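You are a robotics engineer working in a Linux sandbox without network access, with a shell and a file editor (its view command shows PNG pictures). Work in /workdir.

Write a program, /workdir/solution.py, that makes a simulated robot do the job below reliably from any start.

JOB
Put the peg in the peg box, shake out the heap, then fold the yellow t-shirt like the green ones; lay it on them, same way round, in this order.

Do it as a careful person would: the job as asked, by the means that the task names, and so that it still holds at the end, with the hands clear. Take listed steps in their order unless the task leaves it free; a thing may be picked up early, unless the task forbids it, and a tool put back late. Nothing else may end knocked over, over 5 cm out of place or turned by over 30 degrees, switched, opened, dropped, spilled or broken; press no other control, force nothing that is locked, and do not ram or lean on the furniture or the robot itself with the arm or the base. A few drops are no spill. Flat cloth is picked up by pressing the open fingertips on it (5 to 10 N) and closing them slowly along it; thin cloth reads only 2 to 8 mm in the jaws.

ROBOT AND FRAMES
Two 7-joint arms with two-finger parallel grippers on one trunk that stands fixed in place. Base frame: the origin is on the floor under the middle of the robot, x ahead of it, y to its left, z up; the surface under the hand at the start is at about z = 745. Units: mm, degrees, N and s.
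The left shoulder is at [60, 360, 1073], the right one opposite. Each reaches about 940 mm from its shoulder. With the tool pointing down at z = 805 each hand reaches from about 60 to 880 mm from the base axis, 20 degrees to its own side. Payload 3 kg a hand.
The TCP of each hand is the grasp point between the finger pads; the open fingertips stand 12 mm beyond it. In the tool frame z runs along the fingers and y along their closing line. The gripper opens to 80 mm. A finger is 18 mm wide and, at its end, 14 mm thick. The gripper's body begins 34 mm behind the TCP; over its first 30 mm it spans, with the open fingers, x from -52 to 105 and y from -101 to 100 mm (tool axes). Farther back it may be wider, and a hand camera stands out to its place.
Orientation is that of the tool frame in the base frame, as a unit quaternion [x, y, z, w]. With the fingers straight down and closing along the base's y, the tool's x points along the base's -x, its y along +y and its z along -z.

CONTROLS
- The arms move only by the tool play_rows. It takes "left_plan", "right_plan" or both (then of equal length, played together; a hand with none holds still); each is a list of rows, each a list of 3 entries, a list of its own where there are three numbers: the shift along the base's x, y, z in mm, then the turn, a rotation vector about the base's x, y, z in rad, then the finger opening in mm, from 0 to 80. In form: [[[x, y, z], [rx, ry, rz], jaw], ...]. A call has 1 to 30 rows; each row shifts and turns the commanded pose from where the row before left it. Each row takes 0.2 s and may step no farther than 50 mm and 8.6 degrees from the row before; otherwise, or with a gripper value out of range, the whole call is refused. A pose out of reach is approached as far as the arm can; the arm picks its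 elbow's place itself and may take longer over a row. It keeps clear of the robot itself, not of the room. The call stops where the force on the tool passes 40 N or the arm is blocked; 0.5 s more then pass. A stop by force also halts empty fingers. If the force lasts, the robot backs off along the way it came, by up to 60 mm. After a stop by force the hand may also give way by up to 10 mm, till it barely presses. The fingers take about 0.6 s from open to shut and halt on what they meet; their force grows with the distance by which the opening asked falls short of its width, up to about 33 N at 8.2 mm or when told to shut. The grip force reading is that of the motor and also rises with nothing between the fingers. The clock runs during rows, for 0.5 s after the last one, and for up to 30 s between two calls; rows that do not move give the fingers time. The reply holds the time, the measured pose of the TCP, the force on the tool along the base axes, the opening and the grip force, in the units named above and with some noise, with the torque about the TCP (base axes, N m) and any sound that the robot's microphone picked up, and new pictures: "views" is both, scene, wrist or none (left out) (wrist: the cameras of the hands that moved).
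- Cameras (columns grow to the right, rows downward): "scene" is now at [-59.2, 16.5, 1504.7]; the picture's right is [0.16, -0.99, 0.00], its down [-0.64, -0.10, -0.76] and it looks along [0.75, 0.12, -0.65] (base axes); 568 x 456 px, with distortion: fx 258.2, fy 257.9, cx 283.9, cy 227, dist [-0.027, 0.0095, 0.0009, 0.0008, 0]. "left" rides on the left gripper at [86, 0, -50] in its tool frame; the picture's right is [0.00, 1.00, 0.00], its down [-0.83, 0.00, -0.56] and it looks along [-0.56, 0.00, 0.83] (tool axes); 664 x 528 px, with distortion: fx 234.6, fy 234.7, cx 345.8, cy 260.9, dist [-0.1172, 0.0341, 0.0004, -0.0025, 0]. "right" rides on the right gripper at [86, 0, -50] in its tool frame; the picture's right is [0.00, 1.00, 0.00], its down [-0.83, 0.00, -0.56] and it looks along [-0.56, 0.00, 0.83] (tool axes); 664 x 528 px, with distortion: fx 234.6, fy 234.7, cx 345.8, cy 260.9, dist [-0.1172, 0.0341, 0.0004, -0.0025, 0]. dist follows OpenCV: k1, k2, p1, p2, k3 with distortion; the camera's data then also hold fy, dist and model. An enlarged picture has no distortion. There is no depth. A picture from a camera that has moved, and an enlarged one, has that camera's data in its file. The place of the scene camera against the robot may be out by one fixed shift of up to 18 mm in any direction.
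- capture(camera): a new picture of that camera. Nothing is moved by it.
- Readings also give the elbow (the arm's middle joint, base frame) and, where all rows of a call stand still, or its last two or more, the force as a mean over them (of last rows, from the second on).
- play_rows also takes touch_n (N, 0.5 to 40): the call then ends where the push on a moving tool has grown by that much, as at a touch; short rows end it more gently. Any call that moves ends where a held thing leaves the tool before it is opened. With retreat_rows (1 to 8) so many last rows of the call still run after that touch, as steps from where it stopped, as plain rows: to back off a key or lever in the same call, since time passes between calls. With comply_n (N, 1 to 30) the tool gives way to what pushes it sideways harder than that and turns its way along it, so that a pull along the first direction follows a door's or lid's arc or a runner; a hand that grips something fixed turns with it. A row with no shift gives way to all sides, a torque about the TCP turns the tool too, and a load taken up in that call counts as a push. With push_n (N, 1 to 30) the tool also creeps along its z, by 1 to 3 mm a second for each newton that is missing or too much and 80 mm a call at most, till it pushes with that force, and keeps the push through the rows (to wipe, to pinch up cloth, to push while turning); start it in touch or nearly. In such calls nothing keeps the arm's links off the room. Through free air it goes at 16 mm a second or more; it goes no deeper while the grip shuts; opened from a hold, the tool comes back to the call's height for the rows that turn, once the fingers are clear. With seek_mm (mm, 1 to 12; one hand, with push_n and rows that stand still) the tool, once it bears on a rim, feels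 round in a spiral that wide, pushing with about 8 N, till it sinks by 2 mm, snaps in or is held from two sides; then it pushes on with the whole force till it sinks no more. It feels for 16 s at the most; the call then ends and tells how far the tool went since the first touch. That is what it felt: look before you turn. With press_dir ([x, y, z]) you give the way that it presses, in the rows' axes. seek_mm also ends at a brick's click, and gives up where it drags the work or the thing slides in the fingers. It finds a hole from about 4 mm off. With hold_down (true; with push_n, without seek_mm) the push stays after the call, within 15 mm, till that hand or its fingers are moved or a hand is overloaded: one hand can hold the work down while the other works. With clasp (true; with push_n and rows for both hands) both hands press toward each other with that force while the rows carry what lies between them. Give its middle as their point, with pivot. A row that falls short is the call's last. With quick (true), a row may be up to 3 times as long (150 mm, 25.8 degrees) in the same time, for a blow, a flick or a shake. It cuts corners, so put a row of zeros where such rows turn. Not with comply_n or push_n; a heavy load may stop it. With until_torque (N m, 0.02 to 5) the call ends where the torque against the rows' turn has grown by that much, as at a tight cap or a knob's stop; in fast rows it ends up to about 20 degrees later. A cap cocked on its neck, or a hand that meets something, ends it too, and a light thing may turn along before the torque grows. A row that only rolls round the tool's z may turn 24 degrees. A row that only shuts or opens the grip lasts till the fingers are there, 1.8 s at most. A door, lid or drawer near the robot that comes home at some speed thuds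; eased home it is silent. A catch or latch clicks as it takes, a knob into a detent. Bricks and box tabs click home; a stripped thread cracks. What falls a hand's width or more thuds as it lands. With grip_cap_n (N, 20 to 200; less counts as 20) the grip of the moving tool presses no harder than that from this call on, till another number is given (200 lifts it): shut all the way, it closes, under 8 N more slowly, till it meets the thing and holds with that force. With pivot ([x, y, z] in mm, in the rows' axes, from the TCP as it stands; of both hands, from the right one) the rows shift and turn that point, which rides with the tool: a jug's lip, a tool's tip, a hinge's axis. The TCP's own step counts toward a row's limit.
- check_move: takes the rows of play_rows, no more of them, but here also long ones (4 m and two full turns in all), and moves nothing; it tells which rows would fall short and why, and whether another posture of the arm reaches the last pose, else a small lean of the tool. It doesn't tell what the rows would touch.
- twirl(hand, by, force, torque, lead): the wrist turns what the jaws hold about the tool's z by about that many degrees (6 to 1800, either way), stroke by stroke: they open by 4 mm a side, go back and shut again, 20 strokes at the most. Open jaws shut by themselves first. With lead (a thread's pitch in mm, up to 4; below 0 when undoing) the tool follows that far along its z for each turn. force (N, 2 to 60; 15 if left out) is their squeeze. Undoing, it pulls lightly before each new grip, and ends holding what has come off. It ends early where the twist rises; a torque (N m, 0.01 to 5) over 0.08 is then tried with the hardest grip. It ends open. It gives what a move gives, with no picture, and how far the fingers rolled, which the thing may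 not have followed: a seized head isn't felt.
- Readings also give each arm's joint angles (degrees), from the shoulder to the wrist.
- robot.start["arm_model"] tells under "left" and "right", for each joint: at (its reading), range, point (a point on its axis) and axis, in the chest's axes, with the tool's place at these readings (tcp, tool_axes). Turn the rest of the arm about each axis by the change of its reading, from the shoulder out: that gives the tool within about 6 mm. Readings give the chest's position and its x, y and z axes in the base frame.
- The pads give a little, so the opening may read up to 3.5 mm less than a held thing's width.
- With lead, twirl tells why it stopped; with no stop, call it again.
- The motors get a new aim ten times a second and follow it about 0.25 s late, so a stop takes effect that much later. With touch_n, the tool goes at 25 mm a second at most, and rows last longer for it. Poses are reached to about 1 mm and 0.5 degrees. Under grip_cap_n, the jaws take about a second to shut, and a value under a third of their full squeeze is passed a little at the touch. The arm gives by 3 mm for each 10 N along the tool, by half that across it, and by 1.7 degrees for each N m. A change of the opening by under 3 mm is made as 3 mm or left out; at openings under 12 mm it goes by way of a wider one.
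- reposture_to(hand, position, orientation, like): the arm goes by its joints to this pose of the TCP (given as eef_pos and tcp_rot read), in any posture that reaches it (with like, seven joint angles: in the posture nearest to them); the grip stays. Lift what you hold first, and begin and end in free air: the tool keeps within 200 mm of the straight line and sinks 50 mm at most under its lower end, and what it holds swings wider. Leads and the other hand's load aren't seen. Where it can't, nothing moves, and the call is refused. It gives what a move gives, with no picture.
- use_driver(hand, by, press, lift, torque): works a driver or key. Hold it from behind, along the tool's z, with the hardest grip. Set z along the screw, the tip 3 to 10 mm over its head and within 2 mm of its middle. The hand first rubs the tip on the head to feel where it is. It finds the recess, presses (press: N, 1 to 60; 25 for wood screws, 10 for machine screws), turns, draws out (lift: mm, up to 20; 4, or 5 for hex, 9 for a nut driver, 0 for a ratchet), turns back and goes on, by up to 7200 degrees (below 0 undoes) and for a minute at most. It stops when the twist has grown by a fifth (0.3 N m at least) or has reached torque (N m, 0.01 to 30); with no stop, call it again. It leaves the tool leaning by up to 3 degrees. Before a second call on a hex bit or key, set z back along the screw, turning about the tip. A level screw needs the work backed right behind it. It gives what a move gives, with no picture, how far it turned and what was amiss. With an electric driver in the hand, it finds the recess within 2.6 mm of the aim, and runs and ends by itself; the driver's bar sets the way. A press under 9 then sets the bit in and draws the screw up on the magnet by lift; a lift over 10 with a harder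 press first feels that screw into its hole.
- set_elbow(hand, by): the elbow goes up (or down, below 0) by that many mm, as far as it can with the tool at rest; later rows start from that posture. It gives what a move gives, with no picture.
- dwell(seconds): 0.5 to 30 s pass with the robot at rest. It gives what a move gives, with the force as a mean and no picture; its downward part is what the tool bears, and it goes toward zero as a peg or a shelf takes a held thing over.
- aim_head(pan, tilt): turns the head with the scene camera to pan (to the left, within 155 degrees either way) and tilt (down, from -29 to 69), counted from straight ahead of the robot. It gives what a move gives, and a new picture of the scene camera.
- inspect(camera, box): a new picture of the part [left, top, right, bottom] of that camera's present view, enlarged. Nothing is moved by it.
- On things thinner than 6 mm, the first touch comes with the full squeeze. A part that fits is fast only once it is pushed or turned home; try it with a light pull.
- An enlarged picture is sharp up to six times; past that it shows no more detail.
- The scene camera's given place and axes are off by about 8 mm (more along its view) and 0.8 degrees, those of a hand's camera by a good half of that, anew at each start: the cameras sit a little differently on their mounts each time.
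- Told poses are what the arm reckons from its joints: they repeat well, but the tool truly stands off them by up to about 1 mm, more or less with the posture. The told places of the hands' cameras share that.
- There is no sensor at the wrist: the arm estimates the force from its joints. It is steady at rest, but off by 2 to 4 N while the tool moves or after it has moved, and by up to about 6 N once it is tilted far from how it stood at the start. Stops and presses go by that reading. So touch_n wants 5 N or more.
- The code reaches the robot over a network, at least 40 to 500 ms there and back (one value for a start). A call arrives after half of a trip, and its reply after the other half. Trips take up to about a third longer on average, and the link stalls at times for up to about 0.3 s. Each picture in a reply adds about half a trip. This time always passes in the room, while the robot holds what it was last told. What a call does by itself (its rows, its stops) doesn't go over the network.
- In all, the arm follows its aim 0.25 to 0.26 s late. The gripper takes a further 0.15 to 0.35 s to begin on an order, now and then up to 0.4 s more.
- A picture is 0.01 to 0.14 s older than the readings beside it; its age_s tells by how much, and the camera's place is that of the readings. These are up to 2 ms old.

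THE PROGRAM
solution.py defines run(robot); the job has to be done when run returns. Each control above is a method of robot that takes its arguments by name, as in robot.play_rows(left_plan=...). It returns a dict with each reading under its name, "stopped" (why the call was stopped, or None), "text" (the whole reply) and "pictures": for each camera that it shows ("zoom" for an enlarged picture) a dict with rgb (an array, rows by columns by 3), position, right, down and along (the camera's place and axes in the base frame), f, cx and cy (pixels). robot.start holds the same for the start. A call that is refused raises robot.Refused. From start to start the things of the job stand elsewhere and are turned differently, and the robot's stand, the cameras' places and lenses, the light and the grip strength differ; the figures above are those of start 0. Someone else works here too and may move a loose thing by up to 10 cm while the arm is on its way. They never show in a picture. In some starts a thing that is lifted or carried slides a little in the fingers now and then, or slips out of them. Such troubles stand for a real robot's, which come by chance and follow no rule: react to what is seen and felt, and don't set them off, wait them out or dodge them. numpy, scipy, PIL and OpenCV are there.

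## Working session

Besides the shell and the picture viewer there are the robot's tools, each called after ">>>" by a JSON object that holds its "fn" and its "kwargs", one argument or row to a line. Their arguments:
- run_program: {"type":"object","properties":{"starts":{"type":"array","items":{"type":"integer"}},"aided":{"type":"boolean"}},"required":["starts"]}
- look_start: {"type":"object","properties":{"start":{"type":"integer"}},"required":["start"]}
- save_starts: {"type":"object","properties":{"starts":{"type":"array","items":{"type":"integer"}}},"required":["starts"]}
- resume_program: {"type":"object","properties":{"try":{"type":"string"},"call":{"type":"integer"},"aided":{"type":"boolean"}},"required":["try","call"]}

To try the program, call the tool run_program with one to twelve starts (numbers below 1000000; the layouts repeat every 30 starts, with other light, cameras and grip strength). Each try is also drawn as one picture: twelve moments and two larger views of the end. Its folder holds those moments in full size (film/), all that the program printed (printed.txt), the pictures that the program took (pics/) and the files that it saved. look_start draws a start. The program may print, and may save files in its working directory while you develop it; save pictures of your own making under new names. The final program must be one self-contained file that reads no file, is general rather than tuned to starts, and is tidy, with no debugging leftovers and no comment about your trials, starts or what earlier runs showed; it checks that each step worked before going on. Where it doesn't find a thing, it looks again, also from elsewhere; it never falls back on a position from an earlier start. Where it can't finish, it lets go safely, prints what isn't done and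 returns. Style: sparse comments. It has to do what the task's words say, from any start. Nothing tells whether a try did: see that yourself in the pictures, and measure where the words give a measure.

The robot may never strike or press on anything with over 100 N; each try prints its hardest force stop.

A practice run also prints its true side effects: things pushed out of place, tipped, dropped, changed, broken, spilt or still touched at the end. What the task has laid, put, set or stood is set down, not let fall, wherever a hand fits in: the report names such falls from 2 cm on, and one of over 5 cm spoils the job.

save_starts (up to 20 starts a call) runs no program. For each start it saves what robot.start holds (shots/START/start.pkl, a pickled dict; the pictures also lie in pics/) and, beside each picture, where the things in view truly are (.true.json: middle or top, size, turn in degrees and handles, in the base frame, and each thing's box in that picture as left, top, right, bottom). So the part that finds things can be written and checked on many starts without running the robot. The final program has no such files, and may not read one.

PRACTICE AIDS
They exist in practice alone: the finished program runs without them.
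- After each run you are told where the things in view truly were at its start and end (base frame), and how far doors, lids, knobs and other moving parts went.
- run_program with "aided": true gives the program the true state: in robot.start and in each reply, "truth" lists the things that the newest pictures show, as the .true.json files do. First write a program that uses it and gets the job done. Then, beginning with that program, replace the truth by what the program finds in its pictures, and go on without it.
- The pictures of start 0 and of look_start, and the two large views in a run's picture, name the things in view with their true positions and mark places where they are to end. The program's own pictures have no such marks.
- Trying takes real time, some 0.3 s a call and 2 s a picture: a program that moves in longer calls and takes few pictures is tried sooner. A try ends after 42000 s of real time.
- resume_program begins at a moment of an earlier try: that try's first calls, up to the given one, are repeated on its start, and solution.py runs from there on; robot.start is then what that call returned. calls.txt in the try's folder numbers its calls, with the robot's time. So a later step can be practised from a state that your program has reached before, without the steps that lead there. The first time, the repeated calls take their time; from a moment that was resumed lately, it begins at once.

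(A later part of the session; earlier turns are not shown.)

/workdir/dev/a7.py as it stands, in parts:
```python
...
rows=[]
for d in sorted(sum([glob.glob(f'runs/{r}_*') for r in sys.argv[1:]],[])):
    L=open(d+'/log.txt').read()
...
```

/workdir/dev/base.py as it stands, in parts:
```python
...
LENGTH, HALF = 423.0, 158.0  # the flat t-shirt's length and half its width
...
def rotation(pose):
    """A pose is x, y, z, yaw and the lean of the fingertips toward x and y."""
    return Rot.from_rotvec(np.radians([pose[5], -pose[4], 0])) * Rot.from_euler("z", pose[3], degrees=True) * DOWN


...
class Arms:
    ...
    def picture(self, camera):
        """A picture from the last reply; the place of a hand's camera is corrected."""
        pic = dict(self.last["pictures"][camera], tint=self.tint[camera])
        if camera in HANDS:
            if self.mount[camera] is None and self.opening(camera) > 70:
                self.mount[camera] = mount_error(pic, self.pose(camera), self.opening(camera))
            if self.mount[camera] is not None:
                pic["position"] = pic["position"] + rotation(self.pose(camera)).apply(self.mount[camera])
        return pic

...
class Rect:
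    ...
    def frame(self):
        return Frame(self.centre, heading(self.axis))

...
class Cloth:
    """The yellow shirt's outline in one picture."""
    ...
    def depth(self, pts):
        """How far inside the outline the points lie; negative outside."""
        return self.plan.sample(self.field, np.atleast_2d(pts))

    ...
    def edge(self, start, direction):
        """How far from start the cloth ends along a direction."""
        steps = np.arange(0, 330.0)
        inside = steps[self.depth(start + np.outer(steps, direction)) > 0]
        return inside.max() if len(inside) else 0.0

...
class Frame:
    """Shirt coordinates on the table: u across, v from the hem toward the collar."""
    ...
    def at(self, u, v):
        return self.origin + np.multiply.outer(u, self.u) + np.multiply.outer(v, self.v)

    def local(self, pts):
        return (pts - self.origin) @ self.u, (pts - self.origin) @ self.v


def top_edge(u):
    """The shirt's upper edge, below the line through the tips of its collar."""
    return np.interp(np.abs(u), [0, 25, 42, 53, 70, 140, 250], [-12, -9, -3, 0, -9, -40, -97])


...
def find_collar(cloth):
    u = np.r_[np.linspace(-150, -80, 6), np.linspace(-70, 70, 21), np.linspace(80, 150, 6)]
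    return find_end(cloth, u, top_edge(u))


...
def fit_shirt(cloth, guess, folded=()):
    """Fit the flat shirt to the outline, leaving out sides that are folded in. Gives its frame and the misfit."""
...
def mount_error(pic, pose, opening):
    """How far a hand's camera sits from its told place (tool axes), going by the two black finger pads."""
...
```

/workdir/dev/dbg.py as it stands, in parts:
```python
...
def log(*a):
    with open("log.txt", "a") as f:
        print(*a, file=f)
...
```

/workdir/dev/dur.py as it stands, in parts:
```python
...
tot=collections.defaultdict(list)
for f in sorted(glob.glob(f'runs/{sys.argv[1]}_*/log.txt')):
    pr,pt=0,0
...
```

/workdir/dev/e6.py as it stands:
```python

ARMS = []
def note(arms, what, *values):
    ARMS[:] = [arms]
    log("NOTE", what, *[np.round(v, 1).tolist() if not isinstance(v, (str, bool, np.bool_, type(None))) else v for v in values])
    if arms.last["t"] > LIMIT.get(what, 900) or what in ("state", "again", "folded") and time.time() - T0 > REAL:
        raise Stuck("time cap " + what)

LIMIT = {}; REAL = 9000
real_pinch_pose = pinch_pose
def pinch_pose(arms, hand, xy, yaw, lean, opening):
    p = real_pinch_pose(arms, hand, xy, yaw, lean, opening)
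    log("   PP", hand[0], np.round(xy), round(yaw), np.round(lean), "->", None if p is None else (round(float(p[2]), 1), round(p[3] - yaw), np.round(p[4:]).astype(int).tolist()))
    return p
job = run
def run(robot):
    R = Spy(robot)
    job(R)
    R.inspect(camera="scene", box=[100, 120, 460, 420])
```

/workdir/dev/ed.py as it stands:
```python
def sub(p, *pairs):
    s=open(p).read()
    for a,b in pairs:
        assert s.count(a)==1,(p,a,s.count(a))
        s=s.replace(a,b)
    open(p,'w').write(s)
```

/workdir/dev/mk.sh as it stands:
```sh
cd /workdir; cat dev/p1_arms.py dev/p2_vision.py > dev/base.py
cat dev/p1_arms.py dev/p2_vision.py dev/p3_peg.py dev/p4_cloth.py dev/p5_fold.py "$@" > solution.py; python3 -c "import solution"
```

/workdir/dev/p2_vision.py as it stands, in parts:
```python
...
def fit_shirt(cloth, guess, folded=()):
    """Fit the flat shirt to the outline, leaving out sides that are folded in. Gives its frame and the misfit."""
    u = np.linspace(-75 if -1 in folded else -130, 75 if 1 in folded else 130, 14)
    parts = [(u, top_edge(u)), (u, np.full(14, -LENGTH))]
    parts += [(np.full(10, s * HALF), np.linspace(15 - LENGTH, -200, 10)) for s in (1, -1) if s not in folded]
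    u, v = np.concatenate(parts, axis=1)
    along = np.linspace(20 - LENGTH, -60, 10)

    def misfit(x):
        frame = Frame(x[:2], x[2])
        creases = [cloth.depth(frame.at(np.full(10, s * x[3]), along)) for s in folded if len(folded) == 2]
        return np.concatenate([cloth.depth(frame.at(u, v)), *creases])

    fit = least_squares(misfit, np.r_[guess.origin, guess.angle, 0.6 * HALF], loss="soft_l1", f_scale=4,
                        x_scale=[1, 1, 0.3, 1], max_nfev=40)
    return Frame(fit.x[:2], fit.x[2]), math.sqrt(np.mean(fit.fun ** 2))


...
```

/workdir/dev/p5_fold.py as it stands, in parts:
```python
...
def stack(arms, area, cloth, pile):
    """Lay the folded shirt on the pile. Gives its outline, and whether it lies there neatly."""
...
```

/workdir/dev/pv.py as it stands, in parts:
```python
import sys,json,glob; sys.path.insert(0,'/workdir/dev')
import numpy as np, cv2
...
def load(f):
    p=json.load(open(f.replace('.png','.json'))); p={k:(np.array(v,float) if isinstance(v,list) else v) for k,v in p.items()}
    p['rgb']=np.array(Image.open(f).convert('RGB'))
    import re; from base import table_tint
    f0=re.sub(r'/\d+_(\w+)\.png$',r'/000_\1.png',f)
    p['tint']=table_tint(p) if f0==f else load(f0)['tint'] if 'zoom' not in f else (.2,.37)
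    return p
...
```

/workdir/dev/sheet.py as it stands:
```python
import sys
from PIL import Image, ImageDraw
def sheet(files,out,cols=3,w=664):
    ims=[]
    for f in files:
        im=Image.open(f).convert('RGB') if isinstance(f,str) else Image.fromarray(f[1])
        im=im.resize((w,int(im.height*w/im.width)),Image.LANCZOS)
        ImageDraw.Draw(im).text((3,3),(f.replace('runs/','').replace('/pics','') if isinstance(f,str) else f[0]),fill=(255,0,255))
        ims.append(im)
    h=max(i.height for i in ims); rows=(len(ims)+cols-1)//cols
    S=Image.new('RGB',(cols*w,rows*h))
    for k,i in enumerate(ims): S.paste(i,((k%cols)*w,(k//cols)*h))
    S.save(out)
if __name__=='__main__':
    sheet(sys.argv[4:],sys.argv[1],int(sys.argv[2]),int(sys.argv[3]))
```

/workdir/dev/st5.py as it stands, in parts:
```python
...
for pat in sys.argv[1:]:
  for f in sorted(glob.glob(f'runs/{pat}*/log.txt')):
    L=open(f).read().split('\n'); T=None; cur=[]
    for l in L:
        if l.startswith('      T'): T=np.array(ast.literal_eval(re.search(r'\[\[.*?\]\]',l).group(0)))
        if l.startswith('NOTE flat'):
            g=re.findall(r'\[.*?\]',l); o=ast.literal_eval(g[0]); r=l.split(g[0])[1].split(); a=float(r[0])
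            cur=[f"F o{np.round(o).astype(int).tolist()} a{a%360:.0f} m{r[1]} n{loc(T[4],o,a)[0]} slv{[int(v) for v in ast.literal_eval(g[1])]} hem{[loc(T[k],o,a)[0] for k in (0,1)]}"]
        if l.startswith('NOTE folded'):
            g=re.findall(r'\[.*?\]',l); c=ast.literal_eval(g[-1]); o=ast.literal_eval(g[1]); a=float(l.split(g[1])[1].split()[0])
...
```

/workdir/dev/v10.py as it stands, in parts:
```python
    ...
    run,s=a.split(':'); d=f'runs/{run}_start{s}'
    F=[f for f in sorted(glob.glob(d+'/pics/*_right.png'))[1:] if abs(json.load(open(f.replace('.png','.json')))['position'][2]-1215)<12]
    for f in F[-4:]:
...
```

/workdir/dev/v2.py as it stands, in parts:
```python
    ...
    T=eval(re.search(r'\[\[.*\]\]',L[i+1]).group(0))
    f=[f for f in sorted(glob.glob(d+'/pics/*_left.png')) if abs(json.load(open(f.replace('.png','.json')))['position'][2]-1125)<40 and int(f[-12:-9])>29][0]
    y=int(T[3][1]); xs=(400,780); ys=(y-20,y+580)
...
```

View /workdir/out/a.png

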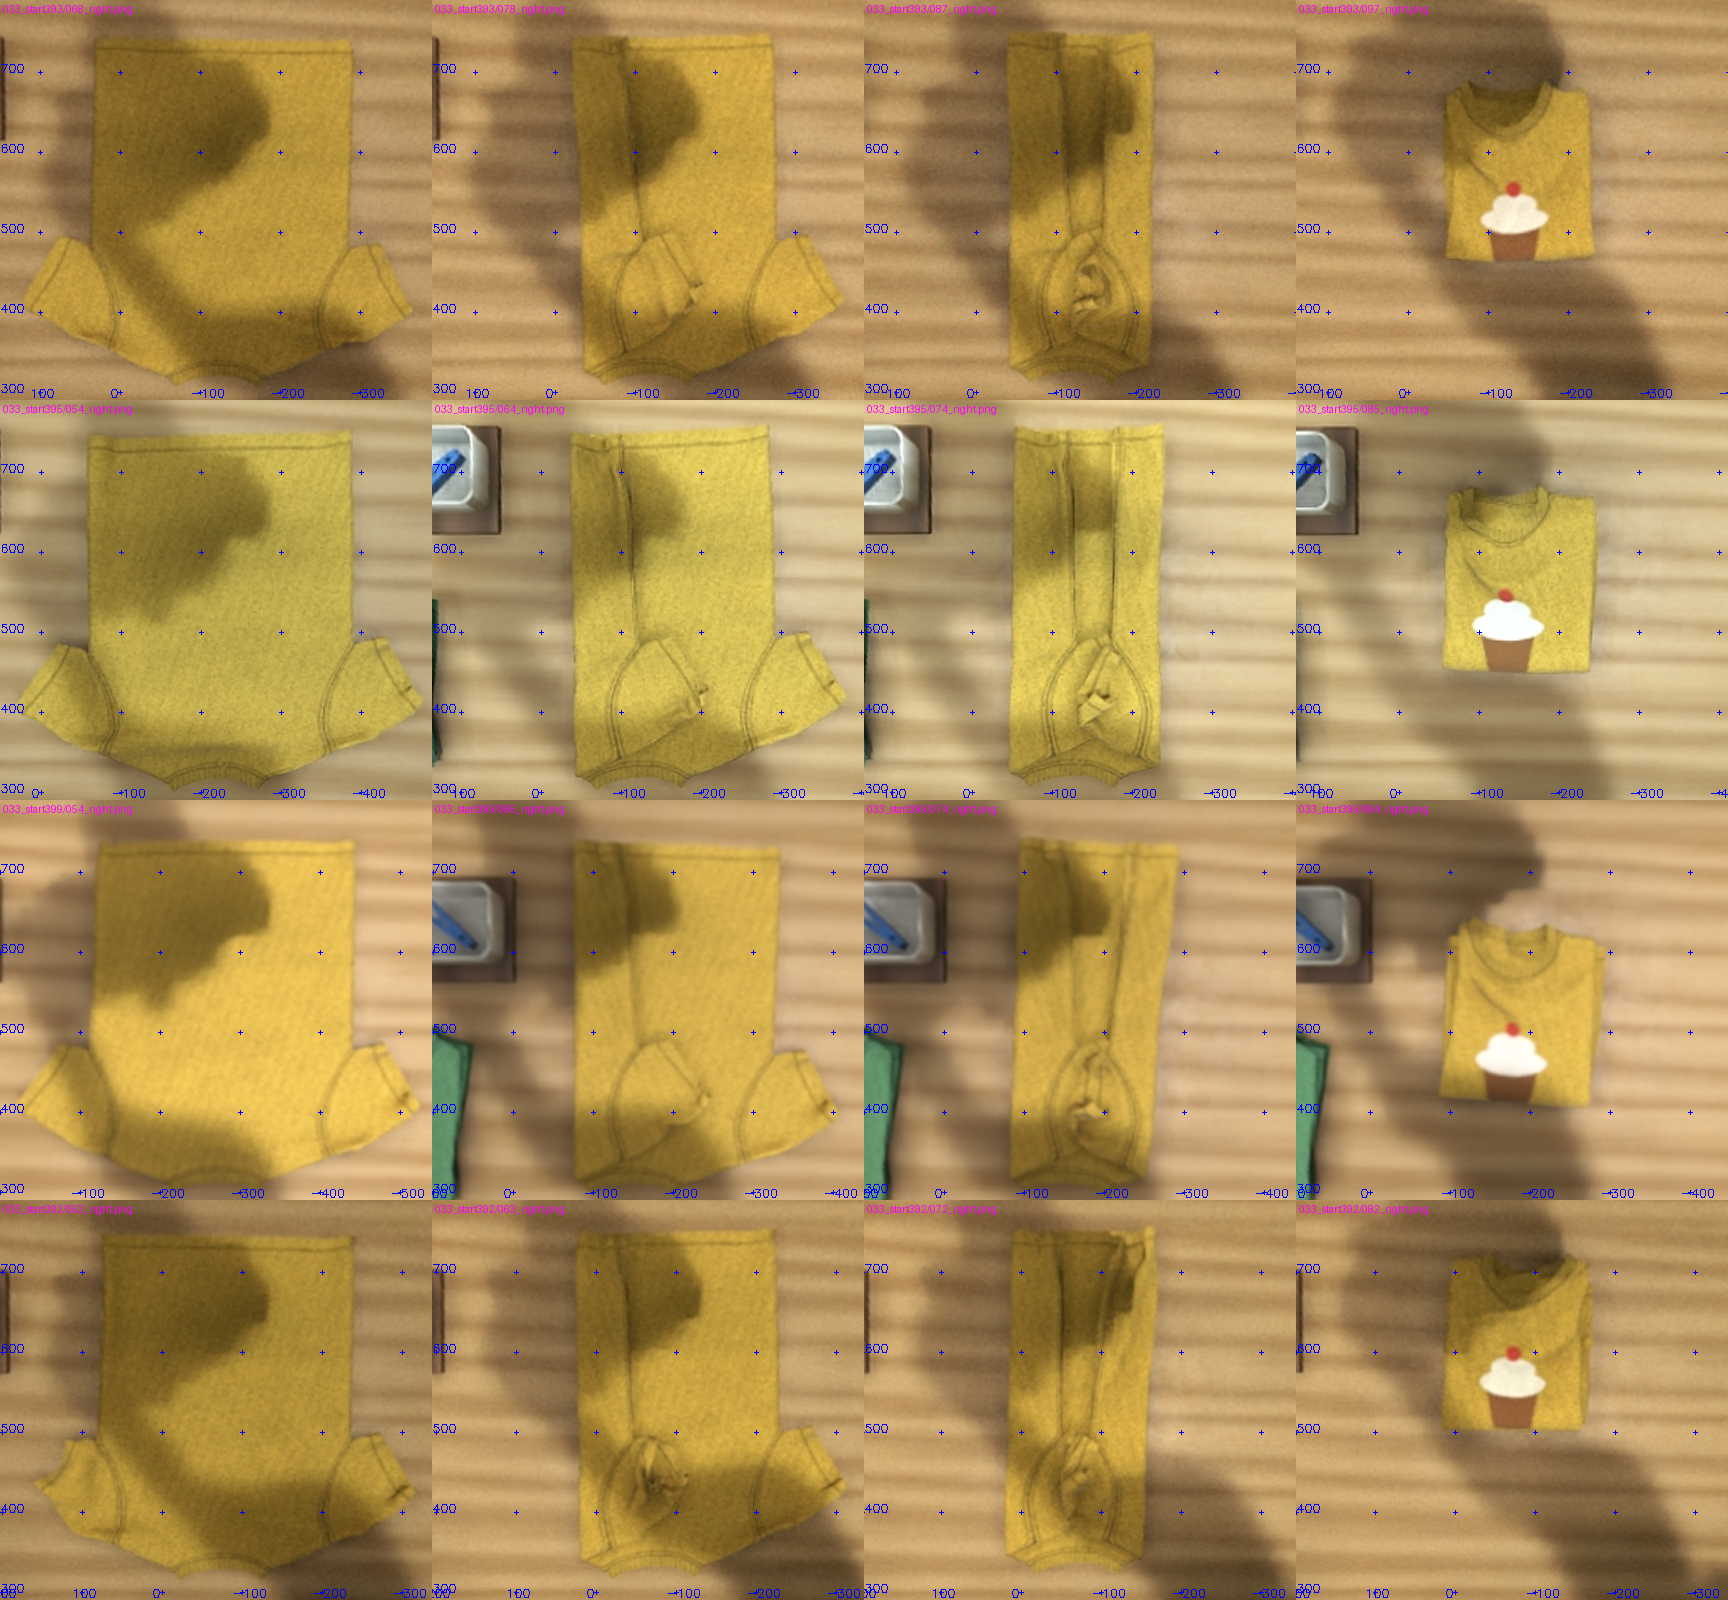

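```bash
cd /workdir && cat > dev/t14.py <<'E'
import sys,glob,re,ast; sys.path.insert(0,'/workdir/dev')
from pv import *
from base import *
def collar_offset(cloth, frame):
    u = np.linspace(-66, 66, 34)
    def misfit(x):
        return cloth.depth(Frame(frame.at(*x[:2]), frame.angle + x[2]).at(u, top_edge(u)))
    fits=[least_squares(misfit, [s, 0, 0], loss="soft_l1", f_scale=2, max_nfev=20) for s in (-14,0,14)]
    f=min(fits,key=lambda f:f.cost)
    return f.x[0], np.sqrt(np.mean(f.fun**2))
for d in sorted(glob.glob(f'runs/{sys.argv[1]}_*')):
    F=[f for f in sorted(glob.glob(d+'/pics/*_right.png'))[1:] if abs(json.load(open(f.replace('.png','.json')))['position'][2]-1215)<12]
    L=open(d+'/log.txt').read().split('\n'); N=[]
    for l in L:
        if l.startswith('      T'): T=np.array(ast.literal_eval(re.search(r'\[\[.*?\]\]',l).group(0)))
        if l.startswith('NOTE flat'):
            g=re.findall(r'\[.*?\]',l); o=ast.literal_eval(g[0]); a=float(l.split(g[0])[1].split()[0]); N=[([],o,a,T[4])]
        if l.startswith('NOTE folded'):
            g=re.findall(r'\[.*?\]',l); o=ast.literal_eval(g[1]); a=float(l.split(g[1])[1].split()[0]); N.append((ast.literal_eval(g[0]),o,a,T[4]))
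    s=d[5:]
    for f,(done,o,a,n) in zip(F[-len(N)-1:-1],N):
        fr=Frame(o,a); cl=Cloth(load(f),fr.at(0,-LENGTH/2)); fr2,m=fit_shirt(cl,fr,done)
        c,mm=collar_offset(cl,fr2)
        s+=f" | {len(done)} n{fr.local(n[:2])[0]:+.0f} c{c:+.0f} m{mm:.1f}"
        if done: s+=f" L{cl.edge(fr2.at(0,-50),fr2.u)-c:.0f}"
        if len(done)==2: s+=f" R{cl.edge(fr2.at(0,-50),-fr2.u)+c:.0f}"
    print(s)
E
python3 dev/t14.py 033
```

```text
033_start391 | 0 n+2 c+4 m1.3 | 1 n+9 c+8 m1.1 L87 | 2 n+8 c+5 m1.1 L87 R99
033_start392 | 0 n+2 c-2 m1.3 | 1 n+6 c+3 m1.1 L90 | 2 n-4 c-4 m1.5 L91 R82
033_start393 | 0 n+10 c+1 m1.3 | 1 n+23 c+7 m1.1 L76 | 2 n+18 c+10 m1.1 L77 R98
033_start394 | 0 n-6 c-3 m0.9 | 1 n+10 c+19 m0.9 L94 | 2 n-5 c-3 m1.2 L96 R87
033_start395 | 0 n+8 c+12 m1.0 | 1 n+18 c+39 m1.1 L75 | 2 n+16 c+14 m1.2 L80 R107
033_start397 | 0 n+2 c+4 m1.1 | 1 n+5 c+21 m0.9 L79 | 2 n+7 c+9 m1.3 L81 R97 | 2 n+6 c+8 m1.3 L81 R97
033_start399 | 0 n+9 c+6 m1.5 | 1 n+8 c+11 m1.4 L75 | 2 n+14 c+14 m1.2 L73 R102
033_start404 | 0 n+3 c+5 m1.3 | 1 n+7 c+4 m1.2 L85 | 2 n+2 c+4 m1.2 L84 R91
033_start410 | 0 n+6 c+9 m1.3 | 1 n+13 c+19 m1.1 L86 | 2 n+3 c+4 m1.4 L88 R95
033_start414 | 0 n+2 c+6 m0.9 | 1 n+10 c+21 m0.9 L90 | 2 n-3 c-4 m0.9 L90 R85 | 2 n-3 c+0 m1.9 L88 R87
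033_start415 | 0 n-4 c-4 m1.5 | 1 n+6 c+11 m1.1 L88 | 2 n+3 c+3 m1.2 L89 R94
033_start419 | 0 n+6 c+4 m1.0 | 1 n+9 c+4 m1.0 L78 | 2 n+9 c+7 m1.4 L77 R94
```

```bash
cd /workdir && sed -i 's|s+=f" \| {len(done)} n|s+=f" d{np.round(fr.local(fr2.origin))} {fr2.angle-fr.angle:+.1f} M{m:.1f}" if len(done)==1 else ""\n        s+=f" \| {len(done)} n|' dev/t14.py && python3 dev/t14.py 033 | cut -c1-130; grep -h "NOTE folded \[1\] " runs/033_*/log.txt
```

```text
033_start391 | 0 n+2 c+4 m1.3 d[-4. -1.] +0.1 M4.8 | 1 n+9 c+8 m1.1 L87 | 2 n+8 c+5 m1.1 L87 R99
033_start392 | 0 n+2 c-2 m1.3 d[-3. -0.] +0.0 M1.9 | 1 n+6 c+3 m1.1 L90 | 2 n-4 c-4 m1.5 L91 R82
033_start393 | 0 n+10 c+1 m1.3 d[12.  2.] -1.6 M3.2 | 1 n+23 c+7 m1.1 L76 | 2 n+18 c+10 m1.1 L77 R98
033_start394 | 0 n-6 c-3 m0.9 d[-3. -1.] +0.7 M6.1 | 1 n+10 c+19 m0.9 L94 | 2 n-5 c-3 m1.2 L96 R87
033_start395 | 0 n+8 c+12 m1.0 d[-22.  -1.] +2.8 M6.8 | 1 n+18 c+39 m1.1 L75 | 2 n+16 c+14 m1.2 L80 R107
033_start397 | 0 n+2 c+4 m1.1 d[-13.   2.] +2.1 M8.2 | 1 n+5 c+21 m0.9 L79 | 2 n+7 c+9 m1.3 L81 R97 | 2 n+6 c+8 m1.3 L81 R97
033_start399 | 0 n+9 c+6 m1.5 d[-8.  4.] +0.6 M4.6 | 1 n+8 c+11 m1.4 L75 | 2 n+14 c+14 m1.2 L73 R102
033_start404 | 0 n+3 c+5 m1.3 d[-3.  3.] -0.2 M1.8 | 1 n+7 c+4 m1.2 L85 | 2 n+2 c+4 m1.2 L84 R91
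033_start410 | 0 n+6 c+9 m1.3 d[-3.  0.] +0.8 M3.3 | 1 n+13 c+19 m1.1 L86 | 2 n+3 c+4 m1.4 L88 R95
033_start414 | 0 n+2 c+6 m0.9 d[-9. -0.] +1.2 M6.3 | 1 n+10 c+21 m0.9 L90 | 2 n-3 c-4 m0.9 L90 R85 | 2 n-3 c+0 m1.9 L88 R87
033_start415 | 0 n-4 c-4 m1.5 d[-7. -6.] +0.4 M4.5 | 1 n+6 c+11 m1.1 L88 | 2 n+3 c+3 m1.2 L89 R94
033_start419 | 0 n+6 c+4 m1.0 d[ 0. -2.] -0.3 M2.1 | 1 n+9 c+4 m1.0 L78 | 2 n+9 c+7 m1.4 L77 R94
NOTE folded [1] 0 [317.3, -60.4] 181.6 4.3 [92.0, 90.0, 92.0, 92.0, 87.0]
NOTE folded [1] 0 [325.4, -70.1] 181.2 3.6 [96.0, 95.0, 95.0, 95.0, 95.0]
NOTE folded [1] 0 [320.5, -132.5] 182.5 4.8 [94.0, 95.0, 92.0, 92.0, 93.0]
NOTE folded [1] 0 [319.6, -58.1] 182.3 4.7 [108.0, 101.0, 100.0, 97.0, 93.0]
NOTE folded [1] 80.4 [320.3, -137.1] 182.5 3.1 [92.0, 89.0, 87.0, 85.0, 81.0]
NOTE folded [1] 0 [322.9, -62.3] 182.7 5.0 [86.0, 85.0, 85.0, 85.0, 84.0]
NOTE folded [1] 98.9 [314.4, -151.7] 177.3 3.0 [81.0, 82.0, 86.0, 90.0, 96.0]
NOTE folded [1] 0 [318.0, -55.8] 181.9 3.6 [93.0, 92.0, 94.0, 93.0, 85.0]
NOTE folded [1] 98.4 [322.3, -174.0] 181.3 2.8 [100.0, 96.0, 96.0, 93.0, 88.0]
NOTE folded [1] 26.5 [313.9, -133.1] 179.5 3.6 [101.0, 100.0, 99.0, 102.0, 104.0]
NOTE folded [1] 71.9 [322.0, -141.2] 180.8 3.2 [96.0, 91.0, 89.0, 90.0, 87.0]
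NOTE folded [1] 0 [317.9, -115.5] 181.4 3.4 [85.0, 85.0, 85.0, 85.0, 83.0]
```

```bash
cd /workdir && cat > dev/t15.py <<'E'
import sys; sys.path.insert(0,'/workdir/dev')
from pv import *
from base import *
np.set_printoptions(precision=0,suppress=True,linewidth=200)
fr=Frame([320.3,-137.1],182.5); cl=Cloth(load('runs/033_start395/pics/064_right.png'),fr.at(0,-LENGTH/2))
u=np.linspace(-130,75,14)
def show(f):
    print(f.origin,round(f.angle,1),'top',cl.depth(f.at(u,top_edge(u))),'hem',cl.depth(f.at(u,np.full(14,-LENGTH))),'side',cl.depth(f.at(np.full(10,-HALF),np.linspace(15-LENGTH,-200,10))))
show(fr)
f2,m=fit_shirt(cl,fr,[1]); show(f2); print(m)
show(Frame([320,-127],181))
E
python3 dev/t15.py; diff <(cat dev/p1_arms.py dev/p2_vision.py) dev/base.py && echo same
```

```text
[ 320. -137.] 182.5 top [ 6.  6.  6.  6.  4.  1. 14. 15. 13. 12.  9.  6. 10. 13.] hem [8. 7. 7. 8. 7. 6. 6. 7. 6. 6. 7. 6. 6. 7.] side [6. 7. 6. 7. 7. 7. 6. 5. 4. 3.]
[ 322. -159.] 185.3 top [ 7.  4.  3.  2.  1. -1.  6. 15. 19. 13.  9.  2.  3. 13.] hem [1. 1. 2. 4. 3. 3. 4. 6. 5. 6. 8. 7. 9. 8.] side [ 4.  2.  2.  2.  1. -1. -3. -5. -5. -7.]
6.756609357569253
[ 320. -127.] 181 top [ 6.  8.  8.  7.  5.  6. 12. 11. 13. 12. 11.  9. 12. 10.] hem [11. 10. 10. 10.  8.  7.  7.  7.  6.  6.  6.  4.  5.  7.] side [5. 7. 6. 8. 9. 9. 9. 8. 8. 9.]
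same
```

```bash
cd /workdir && cat >> dev/pv.py <<'E'
def loadc(f):
    import re; from base import mount_error, rotation, unit
    p=load(f); p0=load(re.sub(r'/\d+_(\w+)\.png$',r'/000_\1.png',f))
    pose=np.zeros(6); pose[:3]=p0['position']-rotation(pose).apply([86,0,-50])
    m=mount_error(p0,pose,80.0)
    if m is None: return p
    A=lambda q:np.stack([q['right'],q['down'],q['along']],1)
    p['position']=p['position']+A(p)@A(p0).T@rotation(pose).apply(m)
    return p
E
sed -i 's/Cloth(load(f)/Cloth(loadc(f)/' dev/t14.py && python3 dev/t14.py 033 | cut -c1-130
```

```text
033_start391 | 0 n+2 c-1 m1.4 d[-11.   1.] +1.8 M5.1 | 1 n+9 c+18 m1.0 L84 | 2 n+8 c+6 m1.1 L86 R99
033_start392 | 0 n+2 c+2 m1.2 d[-9. -1.] +1.5 M4.4 | 1 n+6 c+15 m1.0 L91 | 2 n-4 c-6 m1.5 L93 R82
033_start393 | 0 n+10 c-5 m1.3 d[ 1. -0.] -0.1 M4.9 | 1 n+23 c+19 m1.0 L75 | 2 n+18 c+11 m1.1 L78 R100
033_start394 | 0 n-6 c+4 m1.0 d[-0. -1.] +0.1 M4.9 | 1 n+10 c+14 m1.0 L95 | 2 n-5 c-2 m1.1 L96 R87
033_start395 | 0 n+8 c+8 m1.3 d[-0. -1.] +0.0 M3.2 | 1 n+18 c+17 m1.3 L75 | 2 n+16 c+16 m1.5 L76 R105
033_start397 | 0 n+2 c+4 m1.2 d[-11.   0.] +2.0 M5.5 | 1 n+5 c+18 m1.0 L77 | 2 n+7 c+10 m1.4 L79 R96 | 2 n+6 c+6 m1.4 L80 R95
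033_start399 | 0 n+9 c+5 m1.7 d[ 0. -2.] -0.1 M3.4 | 1 n+8 c+6 m1.5 L75 | 2 n+14 c+12 m1.3 L72 R99
033_start404 | 0 n+3 c+5 m1.3 d[-3.  0.] +0.3 M4.0 | 1 n+7 c+9 m1.1 L85 | 2 n+2 c+4 m1.1 L87 R92
033_start410 | 0 n+6 c+7 m1.5 d[-3. -0.] +0.5 M3.0 | 1 n+13 c+16 m1.2 L87 | 2 n+3 c+3 m1.5 L87 R94
033_start414 | 0 n+2 c+4 m1.1 d[-3. -0.] +0.3 M4.1 | 1 n+10 c+13 m0.9 L89 | 2 n-3 c-3 m0.9 L90 R83 | 2 n-3 c+0 m1.9 L86 R87
033_start415 | 0 n-4 c-3 m1.4 d[-2. -1.] +0.2 M3.3 | 1 n+6 c+8 m1.2 L88 | 2 n+3 c+4 m1.3 L88 R95
033_start419 | 0 n+6 c+6 m1.0 d[-4. -1.] +0.5 M3.7 | 1 n+9 c+10 m1.0 L78 | 2 n+9 c+8 m1.3 L77 R94
```

```bash
cd /workdir && cat > dev/t16.py <<'E'
import sys,glob,re,ast; sys.path.insert(0,'/workdir/dev')
from pv import *
from base import *
def fit2(cloth, guess, folded=()):
    top = np.linspace(-66 if -1 in folded else -130, 66 if 1 in folded else 130, 36)
    hem = np.linspace(-75 if -1 in folded else -130, 75 if 1 in folded else 130, 10)
    sides = [(np.full(10, s * HALF), np.linspace(15 - LENGTH, -200, 10)) for s in (1, -1) if s not in folded]
    along = np.linspace(20 - LENGTH, -60, 10)
    def misfit(x):
        frame = Frame(x[:2], x[2])
        u, v = np.concatenate([(top, top_edge(top)), (hem, np.full(10, -x[4])), *sides], axis=1)
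        creases = [cloth.depth(frame.at(np.full(10, s * x[3]), along)) for s in folded if len(folded) == 2]
        return np.concatenate([cloth.depth(frame.at(u, v)), *creases])
    fit = least_squares(misfit, np.r_[guess.origin, guess.angle, 0.6 * HALF, LENGTH], loss="soft_l1", f_scale=4,
                        x_scale=[1, 1, 0.3, 1, 1], max_nfev=40)
    return Frame(fit.x[:2], fit.x[2]), math.sqrt(np.mean(fit.fun ** 2)), fit.x[4]
def collar_offset(cloth, frame):
    u = np.linspace(-66, 66, 34)
    def misfit(x):
        return cloth.depth(Frame(frame.at(*x[:2]), frame.angle + x[2]).at(u, top_edge(u)))
    fits=[least_squares(misfit, [s, 0, 0], loss="soft_l1", f_scale=2, max_nfev=20) for s in (-14,0,14)]
    f=min(fits,key=lambda f:f.cost)
    return f.x[0]
for d in sorted(glob.glob(f'runs/{sys.argv[1]}_*')):
    F=[f for f in sorted(glob.glob(d+'/pics/*_right.png'))[1:] if abs(json.load(open(f.replace('.png','.json')))['position'][2]-1215)<12]
    L=open(d+'/log.txt').read().split('\n'); N=[]
    for l in L:
        if l.startswith('      T'): T=np.array(ast.literal_eval(re.search(r'\[\[.*?\]\]',l).group(0)))
        if l.startswith('NOTE flat'):
            g=re.findall(r'\[.*?\]',l); o=ast.literal_eval(g[0]); a=float(l.split(g[0])[1].split()[0]); N=[([],o,a,T[4])]
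        if l.startswith('NOTE folded'):
            g=re.findall(r'\[.*?\]',l); o=ast.literal_eval(g[1]); a=float(l.split(g[1])[1].split()[0]); N.append((ast.literal_eval(g[0]),o,a,T[4]))
    s=d[14:]
    for f,(done,o,a,n) in list(zip(F[-len(N)-1:-1],N))[:3]:
        fr=Frame(o,a); cl=Cloth(loadc(f),fr.at(0,-LENGTH/2)); fr2,m,ln=fit2(cl,fr,done)
        c=collar_offset(cl,fr2)
        s+=f" | n{fr2.local(n[:2])[0]:+3.0f} c{c:+3.0f} a{fr2.angle%360:.1f} M{m:.1f} l{ln:.0f}"
        if len(done)==1: s+=" L"+str([int(cl.edge(fr2.at(0,v),fr2.u)) for v in (-50,-130,-210,-300,-400)]).replace(' ','')
    print(s)
E
python3 dev/t16.py 033
```

```text
391 | n +3 c -1 a178.8 M2.1 l434 | n +5 c +1 a180.7 M1.4 l436 L[87,88,89,90,87] | n +7 c +3 a179.1 M1.6 l438
392 | n +0 c -1 a178.9 M1.6 l431 | n +2 c +1 a180.6 M1.5 l434 L[95,92,95,96,95] | n -2 c -2 a178.8 M2.0 l431
393 | n +5 c -0 a179.0 M3.0 l434 | n +6 c +1 a179.7 M1.6 l436 L[80,85,85,90,96] | n+12 c +6 a178.8 M2.3 l438
394 | n -3 c +0 a179.3 M1.6 l434 | n -2 c +1 a180.5 M1.4 l436 L[99,94,96,95,94] | n -4 c -1 a179.6 M1.5 l435
395 | n +5 c +4 a180.1 M2.4 l428 | n +6 c +4 a180.4 M2.5 l430 L[81,81,82,83,85] | n+10 c +9 a178.3 M3.2 l433
397 | n -1 c +1 a180.4 M1.4 l436 | n -1 c +1 a181.9 M1.3 l437 L[82,81,84,84,86] | n +5 c +5 a176.7 M2.2 l430
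399 | n +3 c +1 a178.8 M3.1 l432 | n +3 c +1 a176.6 M2.8 l430 L[76,79,84,89,95] | n +8 c +6 a175.1 M3.4 l435
404 | n +0 c +3 a179.5 M1.5 l431 | n +1 c +1 a180.9 M1.5 l433 L[87,88,91,92,86] | n +2 c +3 a179.3 M1.7 l436
410 | n +1 c +3 a178.2 M3.5 l428 | n +3 c +3 a179.7 M2.9 l426 L[91,90,92,93,89] | n +1 c +3 a178.7 M2.4 l431
414 | n -1 c -0 a179.1 M2.1 l434 | n +4 c +3 a178.2 M1.7 l433 L[93,96,96,101,106] | n -1 c -1 a178.1 M1.6 l435
415 | n -2 c -2 a179.2 M2.2 l433 | n +1 c +1 a179.9 M1.9 l431 L[91,89,89,89,87] | n +2 c +3 a178.0 M1.8 l434
419 | n +4 c +2 a180.0 M1.7 l432 | n +4 c +1 a180.4 M1.5 l432 L[80,82,83,85,84] | n +8 c +5 a175.1 M3.1 l426
```

```bash
cd /workdir && PYTHONPATH=dev python3 - <<'E'
from ed import sub
sub('dev/p2_vision.py',
('''    u = np.linspace(-75 if -1 in folded else -130, 75 if 1 in folded else 130, 14)
    parts = [(u, top_edge(u)), (u, np.full(14, -LENGTH))]
    parts += [(np.full(10, s * HALF), np.linspace(15 - LENGTH, -200, 10)) for s in (1, -1) if s not in folded]
    u, v = np.concatenate(parts, axis=1)
    along = np.linspace(20 - LENGTH, -60, 10)

    def misfit(x):
        frame = Frame(x[:2], x[2])
        creases = [cloth.depth(frame.at(np.full(10, s * x[3]), along)) for s in folded if len(folded) == 2]
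        return np.concatenate([cloth.depth(frame.at(u, v)), *creases])

    fit = least_squares(misfit, np.r_[guess.origin, guess.angle, 0.6 * HALF], loss="soft_l1", f_scale=4,
                        x_scale=[1, 1, 0.3, 1], max_nfev=40)
''','''    u = np.linspace(-70 if -1 in folded else -130, 70 if 1 in folded else 130, 18)
    sides = [(np.full(10, s * HALF), np.linspace(15 - LENGTH, -200, 10)) for s in (1, -1) if s not in folded]
    along = np.linspace(20 - LENGTH, -60, 16)

    def misfit(x):
        longer, crease = x[3:]
        ends = (u, top_edge(u) + longer), (u, np.full(18, -LENGTH - longer))
        creases = [(np.full(16, s * crease), along) for s in folded if len(folded) == 2]
        edges = np.concatenate([*ends, *sides, *creases], axis=1)
        return np.r_[cloth.depth(Frame(x[:2], x[2]).at(*edges)), 0.5 * (longer - 4)]

    fit = least_squares(misfit, np.r_[guess.origin, guess.angle, 4, 0.6 * HALF], loss="soft_l1", f_scale=4,
                        x_scale=[1, 1, 0.3, 1, 1], max_nfev=40)
'''))
E
sh dev/mk.sh dev/dbg.py dev/e6.py; sed -i 's/fr2,m,ln=fit2(cl,fr,done)/fr2,m=fit_shirt(cl,fr,done); ln=fr.local(fr2.origin)[1]/' dev/t16.py; python3 dev/t16.py 033
```

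```text
391 | n +3 c -0 a178.9 M1.8 l2 | n +6 c +3 a180.9 M1.3 l2 L[90,89,90,91,87] | n +7 c +4 a179.2 M1.5 l2
392 | n +1 c +1 a179.1 M1.3 l-0 | n +3 c +2 a180.7 M1.5 l0 L[96,93,96,96,95] | n -3 c -4 a178.5 M1.9 l-0
393 | n +5 c -0 a179.0 M3.2 l1 | n+10 c +6 a180.3 M1.6 l1 L[84,87,87,90,96] | n+15 c +9 a179.4 M2.0 l2
394 | n -3 c +0 a179.3 M1.6 l-1 | n -0 c +3 a180.6 M1.3 l0 L[100,95,96,95,94] | n -5 c -2 a179.4 M1.6 l0
395 | n +8 c +7 a180.6 M2.3 l-0 | n+12 c+10 a181.5 M2.3 l0 L[87,85,85,85,84] | n+14 c+13 a179.0 M2.7 l1
397 | n -1 c +1 a180.4 M1.3 l1 | n -0 c +1 a181.8 M1.2 l1 L[82,81,85,86,86] | n +7 c +8 a177.2 M2.0 l0
399 | n +6 c +4 a179.2 M2.8 l0 | n +7 c +5 a177.1 M2.3 l0 L[80,82,86,91,96] | n+12 c +9 a175.8 M3.3 l1
404 | n +2 c +4 a179.7 M1.4 l1 | n +4 c +4 a181.3 M1.3 l1 L[90,90,92,92,86] | n +2 c +3 a179.3 M1.6 l2
410 | n +5 c +7 a178.8 M3.2 l1 | n+13 c+14 a181.4 M2.8 l-0 L[100,96,96,94,88] | n +3 c +4 a179.2 M2.6 l-0
414 | n +0 c +1 a179.2 M1.9 l2 | n +7 c +7 a178.8 M1.7 l1 L[97,98,98,102,104] | n -1 c -2 a178.0 M1.7 l1
415 | n -0 c +0 a179.5 M1.8 l0 | n +4 c +4 a180.4 M1.8 l-0 L[93,91,90,89,87] | n +3 c +4 a178.1 M1.6 l1
419 | n +6 c +3 a180.2 M1.5 l1 | n +5 c +2 a180.6 M1.5 l0 L[81,82,84,85,84] | n +9 c +6 a175.4 M3.3 l-0
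```

```bash
cd /workdir && PYTHONPATH=dev python3 - <<'E'
from ed import sub
sub('dev/p2_vision.py',
('''    u = np.linspace(-70 if -1 in folded else -130, 70 if 1 in folded else 130, 18)
''','''    u = np.linspace(-66 if -1 in folded else -130, 66 if 1 in folded else 130, 36)
'''),
('''-60, 16)
''','''-60, 24)
'''),
('''(u, np.full(18, -LENGTH - longer))''','''(u[::3], np.full(12, -LENGTH - longer))'''),
('''np.full(16, s * crease)''','''np.full(24, s * crease)'''),
('''        edges = np.concatenate([*ends, *sides, *creases], axis=1)
        return np.r_[cloth.depth(Frame(x[:2], x[2]).at(*edges)), 0.5 * (longer - 4)]
''','''        return cloth.depth(Frame(x[:2], x[2]).at(*np.concatenate([*ends, *sides, *creases], axis=1)))
'''))
E
sh dev/mk.sh dev/dbg.py dev/e6.py; python3 dev/t16.py 033
```

```text
391 | n +2 c -1 a178.7 M2.1 l2 | n +5 c +2 a180.7 M1.4 l1 L[89,88,89,90,87] | n +7 c +3 a179.1 M1.5 l2
392 | n +0 c -1 a178.9 M1.5 l-0 | n +2 c +1 a180.6 M1.6 l-0 L[95,92,95,96,95] | n -3 c -4 a178.4 M2.0 l0
393 | n +4 c -0 a178.9 M3.1 l1 | n +6 c +2 a179.8 M1.7 l1 L[81,85,85,90,96] | n+15 c +9 a179.4 M2.2 l2
394 | n -3 c +0 a179.3 M1.6 l-1 | n -1 c +2 a180.5 M1.4 l0 L[99,94,96,95,94] | n -4 c -1 a179.5 M1.6 l0
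395 | n +5 c +4 a180.1 M2.3 l-0 | n +6 c +4 a180.5 M2.5 l-0 L[81,81,82,83,84] | n+13 c+12 a178.8 M2.9 l1
397 | n -2 c +0 a180.3 M1.3 l1 | n -0 c +1 a181.8 M1.3 l1 L[81,81,84,85,86] | n +6 c +7 a177.0 M2.0 l1
399 | n +2 c +0 a178.6 M3.0 l0 | n +4 c +2 a176.7 M2.7 l-0 L[77,80,85,90,96] | n+11 c +8 a175.6 M3.5 l1
404 | n +0 c +3 a179.5 M1.5 l1 | n +1 c +1 a180.9 M1.5 l1 L[87,88,91,91,86] | n +1 c +2 a179.1 M1.6 l2
410 | n -0 c +2 a177.9 M3.5 l1 | n +3 c +4 a179.8 M2.9 l-0 L[92,90,92,93,89] | n +2 c +3 a178.8 M2.1 l-0
414 | n -1 c -0 a179.0 M2.1 l2 | n +4 c +3 a178.3 M1.7 l1 L[94,96,96,101,104] | n -1 c -1 a178.1 M1.6 l1
415 | n -1 c -1 a179.4 M2.2 l0 | n +2 c +2 a180.0 M1.9 l-0 L[91,89,89,89,87] | n +3 c +3 a178.0 M1.5 l1
419 | n +4 c +2 a179.9 M1.7 l1 | n +5 c +1 a180.5 M1.5 l0 L[81,82,83,84,84] | n +9 c +6 a175.1 M2.8 l-1
```

```bash
cd /workdir && PYTHONPATH=dev python3 - <<'E'
from ed import sub
sub('dev/p2_vision.py',
('''    return Frame(fit.x[:2], fit.x[2]), math.sqrt(np.mean(fit.fun ** 2))
''','''    return Frame(fit.x[:2], fit.x[2]), math.sqrt(np.mean(fit.fun ** 2) + (fit.x[3] - 3) ** 2 / 2)
'''))
E
sh dev/mk.sh dev/dbg.py dev/e6.py; cat > dev/t17.py <<'E'
import sys,glob,re,ast; sys.path.insert(0,'/workdir/dev')
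from pv import *
from base import *
import final_a
from multiprocessing import Pool
def one(f):
    p=loadc(f); cl=Cloth(p,(530,p['position'][1]))
    if cl.area<105000 or cl.printed: return None
    col,cm=find_collar(cl)
    if cm>4.8 or col.v[0]>-0.9: return None
    a,m=fit_shirt(cl,col); b,mo=final_a.fit_shirt(cl,col)
    return f,round(mo,1),round(m,1)
F=[f for r in ('031','032','033') for d in sorted(glob.glob(f'runs/{r}_*')) for f in sorted(glob.glob(d+'/pics/*_right.png'))[1:] if abs(json.load(open(f.replace('.png','.json')))['position'][2]-1215)<12]
R=[r for r in Pool(8).map(one,F) if r]
R.sort(key=lambda r:r[1])
print([(r[1],r[2]) for r in R])
bad=[r for r in R if 4.6<max(r[1],r[2]) and min(r[1],r[2])<9][:12]
ims=[]
for f,mo,m in bad:
    y=int(load(f)['position'][1]); t=top(f,(290,790),(y-290,y+290),cell=1.5); ims.append((f'{t[0]} {mo} {m}',t[1]))
sheet(ims,'out/a.png',4,386)
E
nproc; python3 dev/t17.py
```

```text
2
[(2.2, 3.5), (2.7, 2.3), (2.9, 1.6), (3.2, 1.8), (3.4, 3.5), (3.5, 2.1), (3.8, 2.5), (4.1, 2.6), (4.1, 2.3), (4.2, 3.3), (4.2, 2.8), (4.7, 2.8), (5.0, 3.4), (6.4, 4.5), (10.3, 12.2), (19.8, 17.6), (22.3, 19.6), (23.5, 20.1), (23.9, 20.9), (25.0, 21.9), (25.5, 22.7)]
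```

View /workdir/out/a.png

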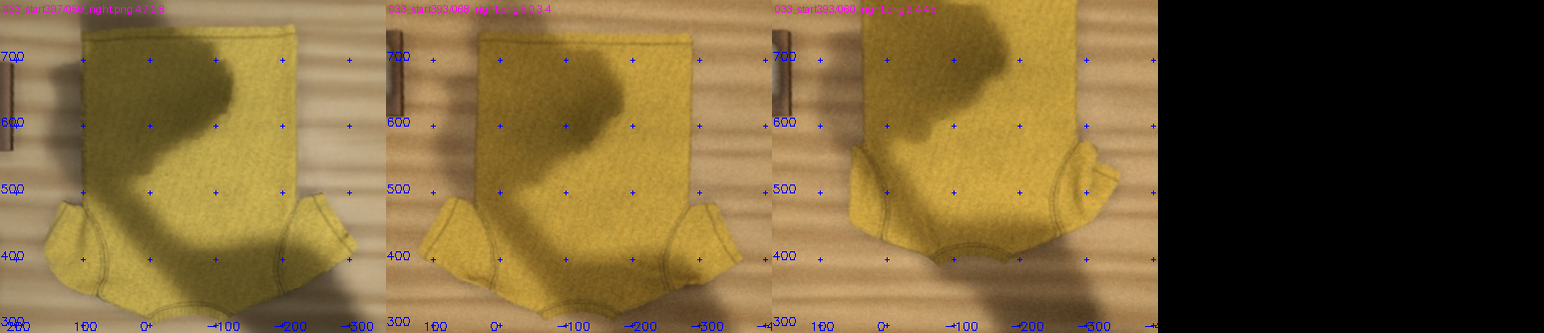

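```bash
cd /workdir && for d in runs/033_*; do grep "^      T" $d/log.txt | tail -1 | sed 's/.*size/size/' | cut -c1-200; done; python3 - <<'E'
import json,glob
f=sorted(glob.glob('/workdir/shots/*/pics/*scene*.true.json')+glob.glob('/workdir/start0/pics/*scene*.true.json'))[0]
for t in json.load(open(f)) if isinstance(json.load(open(f)),list) else json.load(open(f))['things']:
    if 'shirt' in t['name']: print(t)
E
```

```text
size [181, 194, 173, 195]{'top_z': 823.0, 'lies_open': 0.26}
size [205, 183, 201, 172]{'top_z': 820.0, 'lies_open': 0.27}
size [179, 201, 172, 194]{'top_z': 820.0, 'lies_open': 0.26}
size [185, 190, 174, 195]{'top_z': 823.0, 'lies_open': 0.25}
size [202, 176, 202, 179]{'top_z': 821.0, 'lies_open': 0.27}
size [197, 172, 194, 162]{'top_z': 823.0, 'lies_open': 0.26}
size [177, 190, 190, 179]{'top_z': 821.0, 'lies_open': 0.26}
size [200, 196, 192, 168]{'top_z': 821.0, 'lies_open': 0.27}
size [199, 180, 179, 176]{'top_z': 827.0, 'lies_open': 0.25}
size [189, 174, 189, 175]{'top_z': 823.0, 'lies_open': 0.25}
size [197, 180, 193, 177]{'top_z': 821.0, 'lies_open': 0.27}
size [196, 178, 206, 170]{'top_z': 824.0, 'lies_open': 0.27}
{'name': 'yellow t-shirt', 'centre': [844.0, -253.0, 777.0], 'corners': [[765.0, -172.0, 749.0], [851.0, -380.0, 753.0], [924.0, -327.0, 747.0], [809.0, -136.0, 748.0]], 'top_z': 856.0, 'own_corners': [[767.0, -232.0, 746.0], [839.0, -248.0, 746.0], [859.0, -363.0, 746.0], [817.0, -163.0, 746.0]], 'lies_open': 0.2, 'neck': [916.0, -302.0, 750.0], 'box': [353, 212, 409, 247]}
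{'name': 'folded green t-shirt', 'centre': [444.0, 469.0, 776.0], 'size': [189.0, 229.0, 21.0], 'yaw': -80.0, 'tilt': 0, 'foot_top_z': [766.0, 787.0], 'box': [152, 256, 215, 306]}
{'name': 'folded green t-shirt', 'centre': [455.0, 481.0, 755.0], 'size': [189.0, 229.0, 21.0], 'yaw': -82.0, 'tilt': 0, 'foot_top_z': [743.0, 767.0], 'box': [152, 263, 216, 309]}
```

```bash
cd /workdir && cat > dev/v11.py <<'E'
import sys,glob; sys.path.insert(0,'/workdir/dev')
from pv import *
from base import Frame
G={391:[(448,397,-97),(458,394,-100)],394:[(389,461,-88),(399,465,-91)],415:[(455,183,-92),(465,184,-95)]}
ims=[]
for k in (0,-1):
  for s,g in G.items():
    d=f'runs/033_start{s}'
    F=[f for f in sorted(glob.glob(d+'/pics/*_left.png')) if abs(json.load(open(f.replace('.png','.json')))['position'][2]-1145)<10]
    p=loadc(F[-2 if k==0 else -1]); px,py=g[0][:2]; c=0.55
    xs,ys=(px-150,px+150),(py-140,py+140)
    im=top(p,xs,ys,z=780 if k==0 else 798,cell=c)[1]
    for (x,y,a),col in zip(g,((255,0,0),(255,0,255))):
        P=Frame((x,y),a+90).at(np.array([-1,1,1,-1])*94.5,np.array([-1,-1,1,1])*114.5)
        cv2.polylines(im,[np.stack([(ys[1]-P[:,1])/c,(xs[1]-P[:,0])/c],1).round().astype(np.int32)],True,col,1)
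    ims.append((str(s),im))
sheet(ims,'out/a.png',3,509)
E
python3 dev/v11.py
```

```text
(no output)
```

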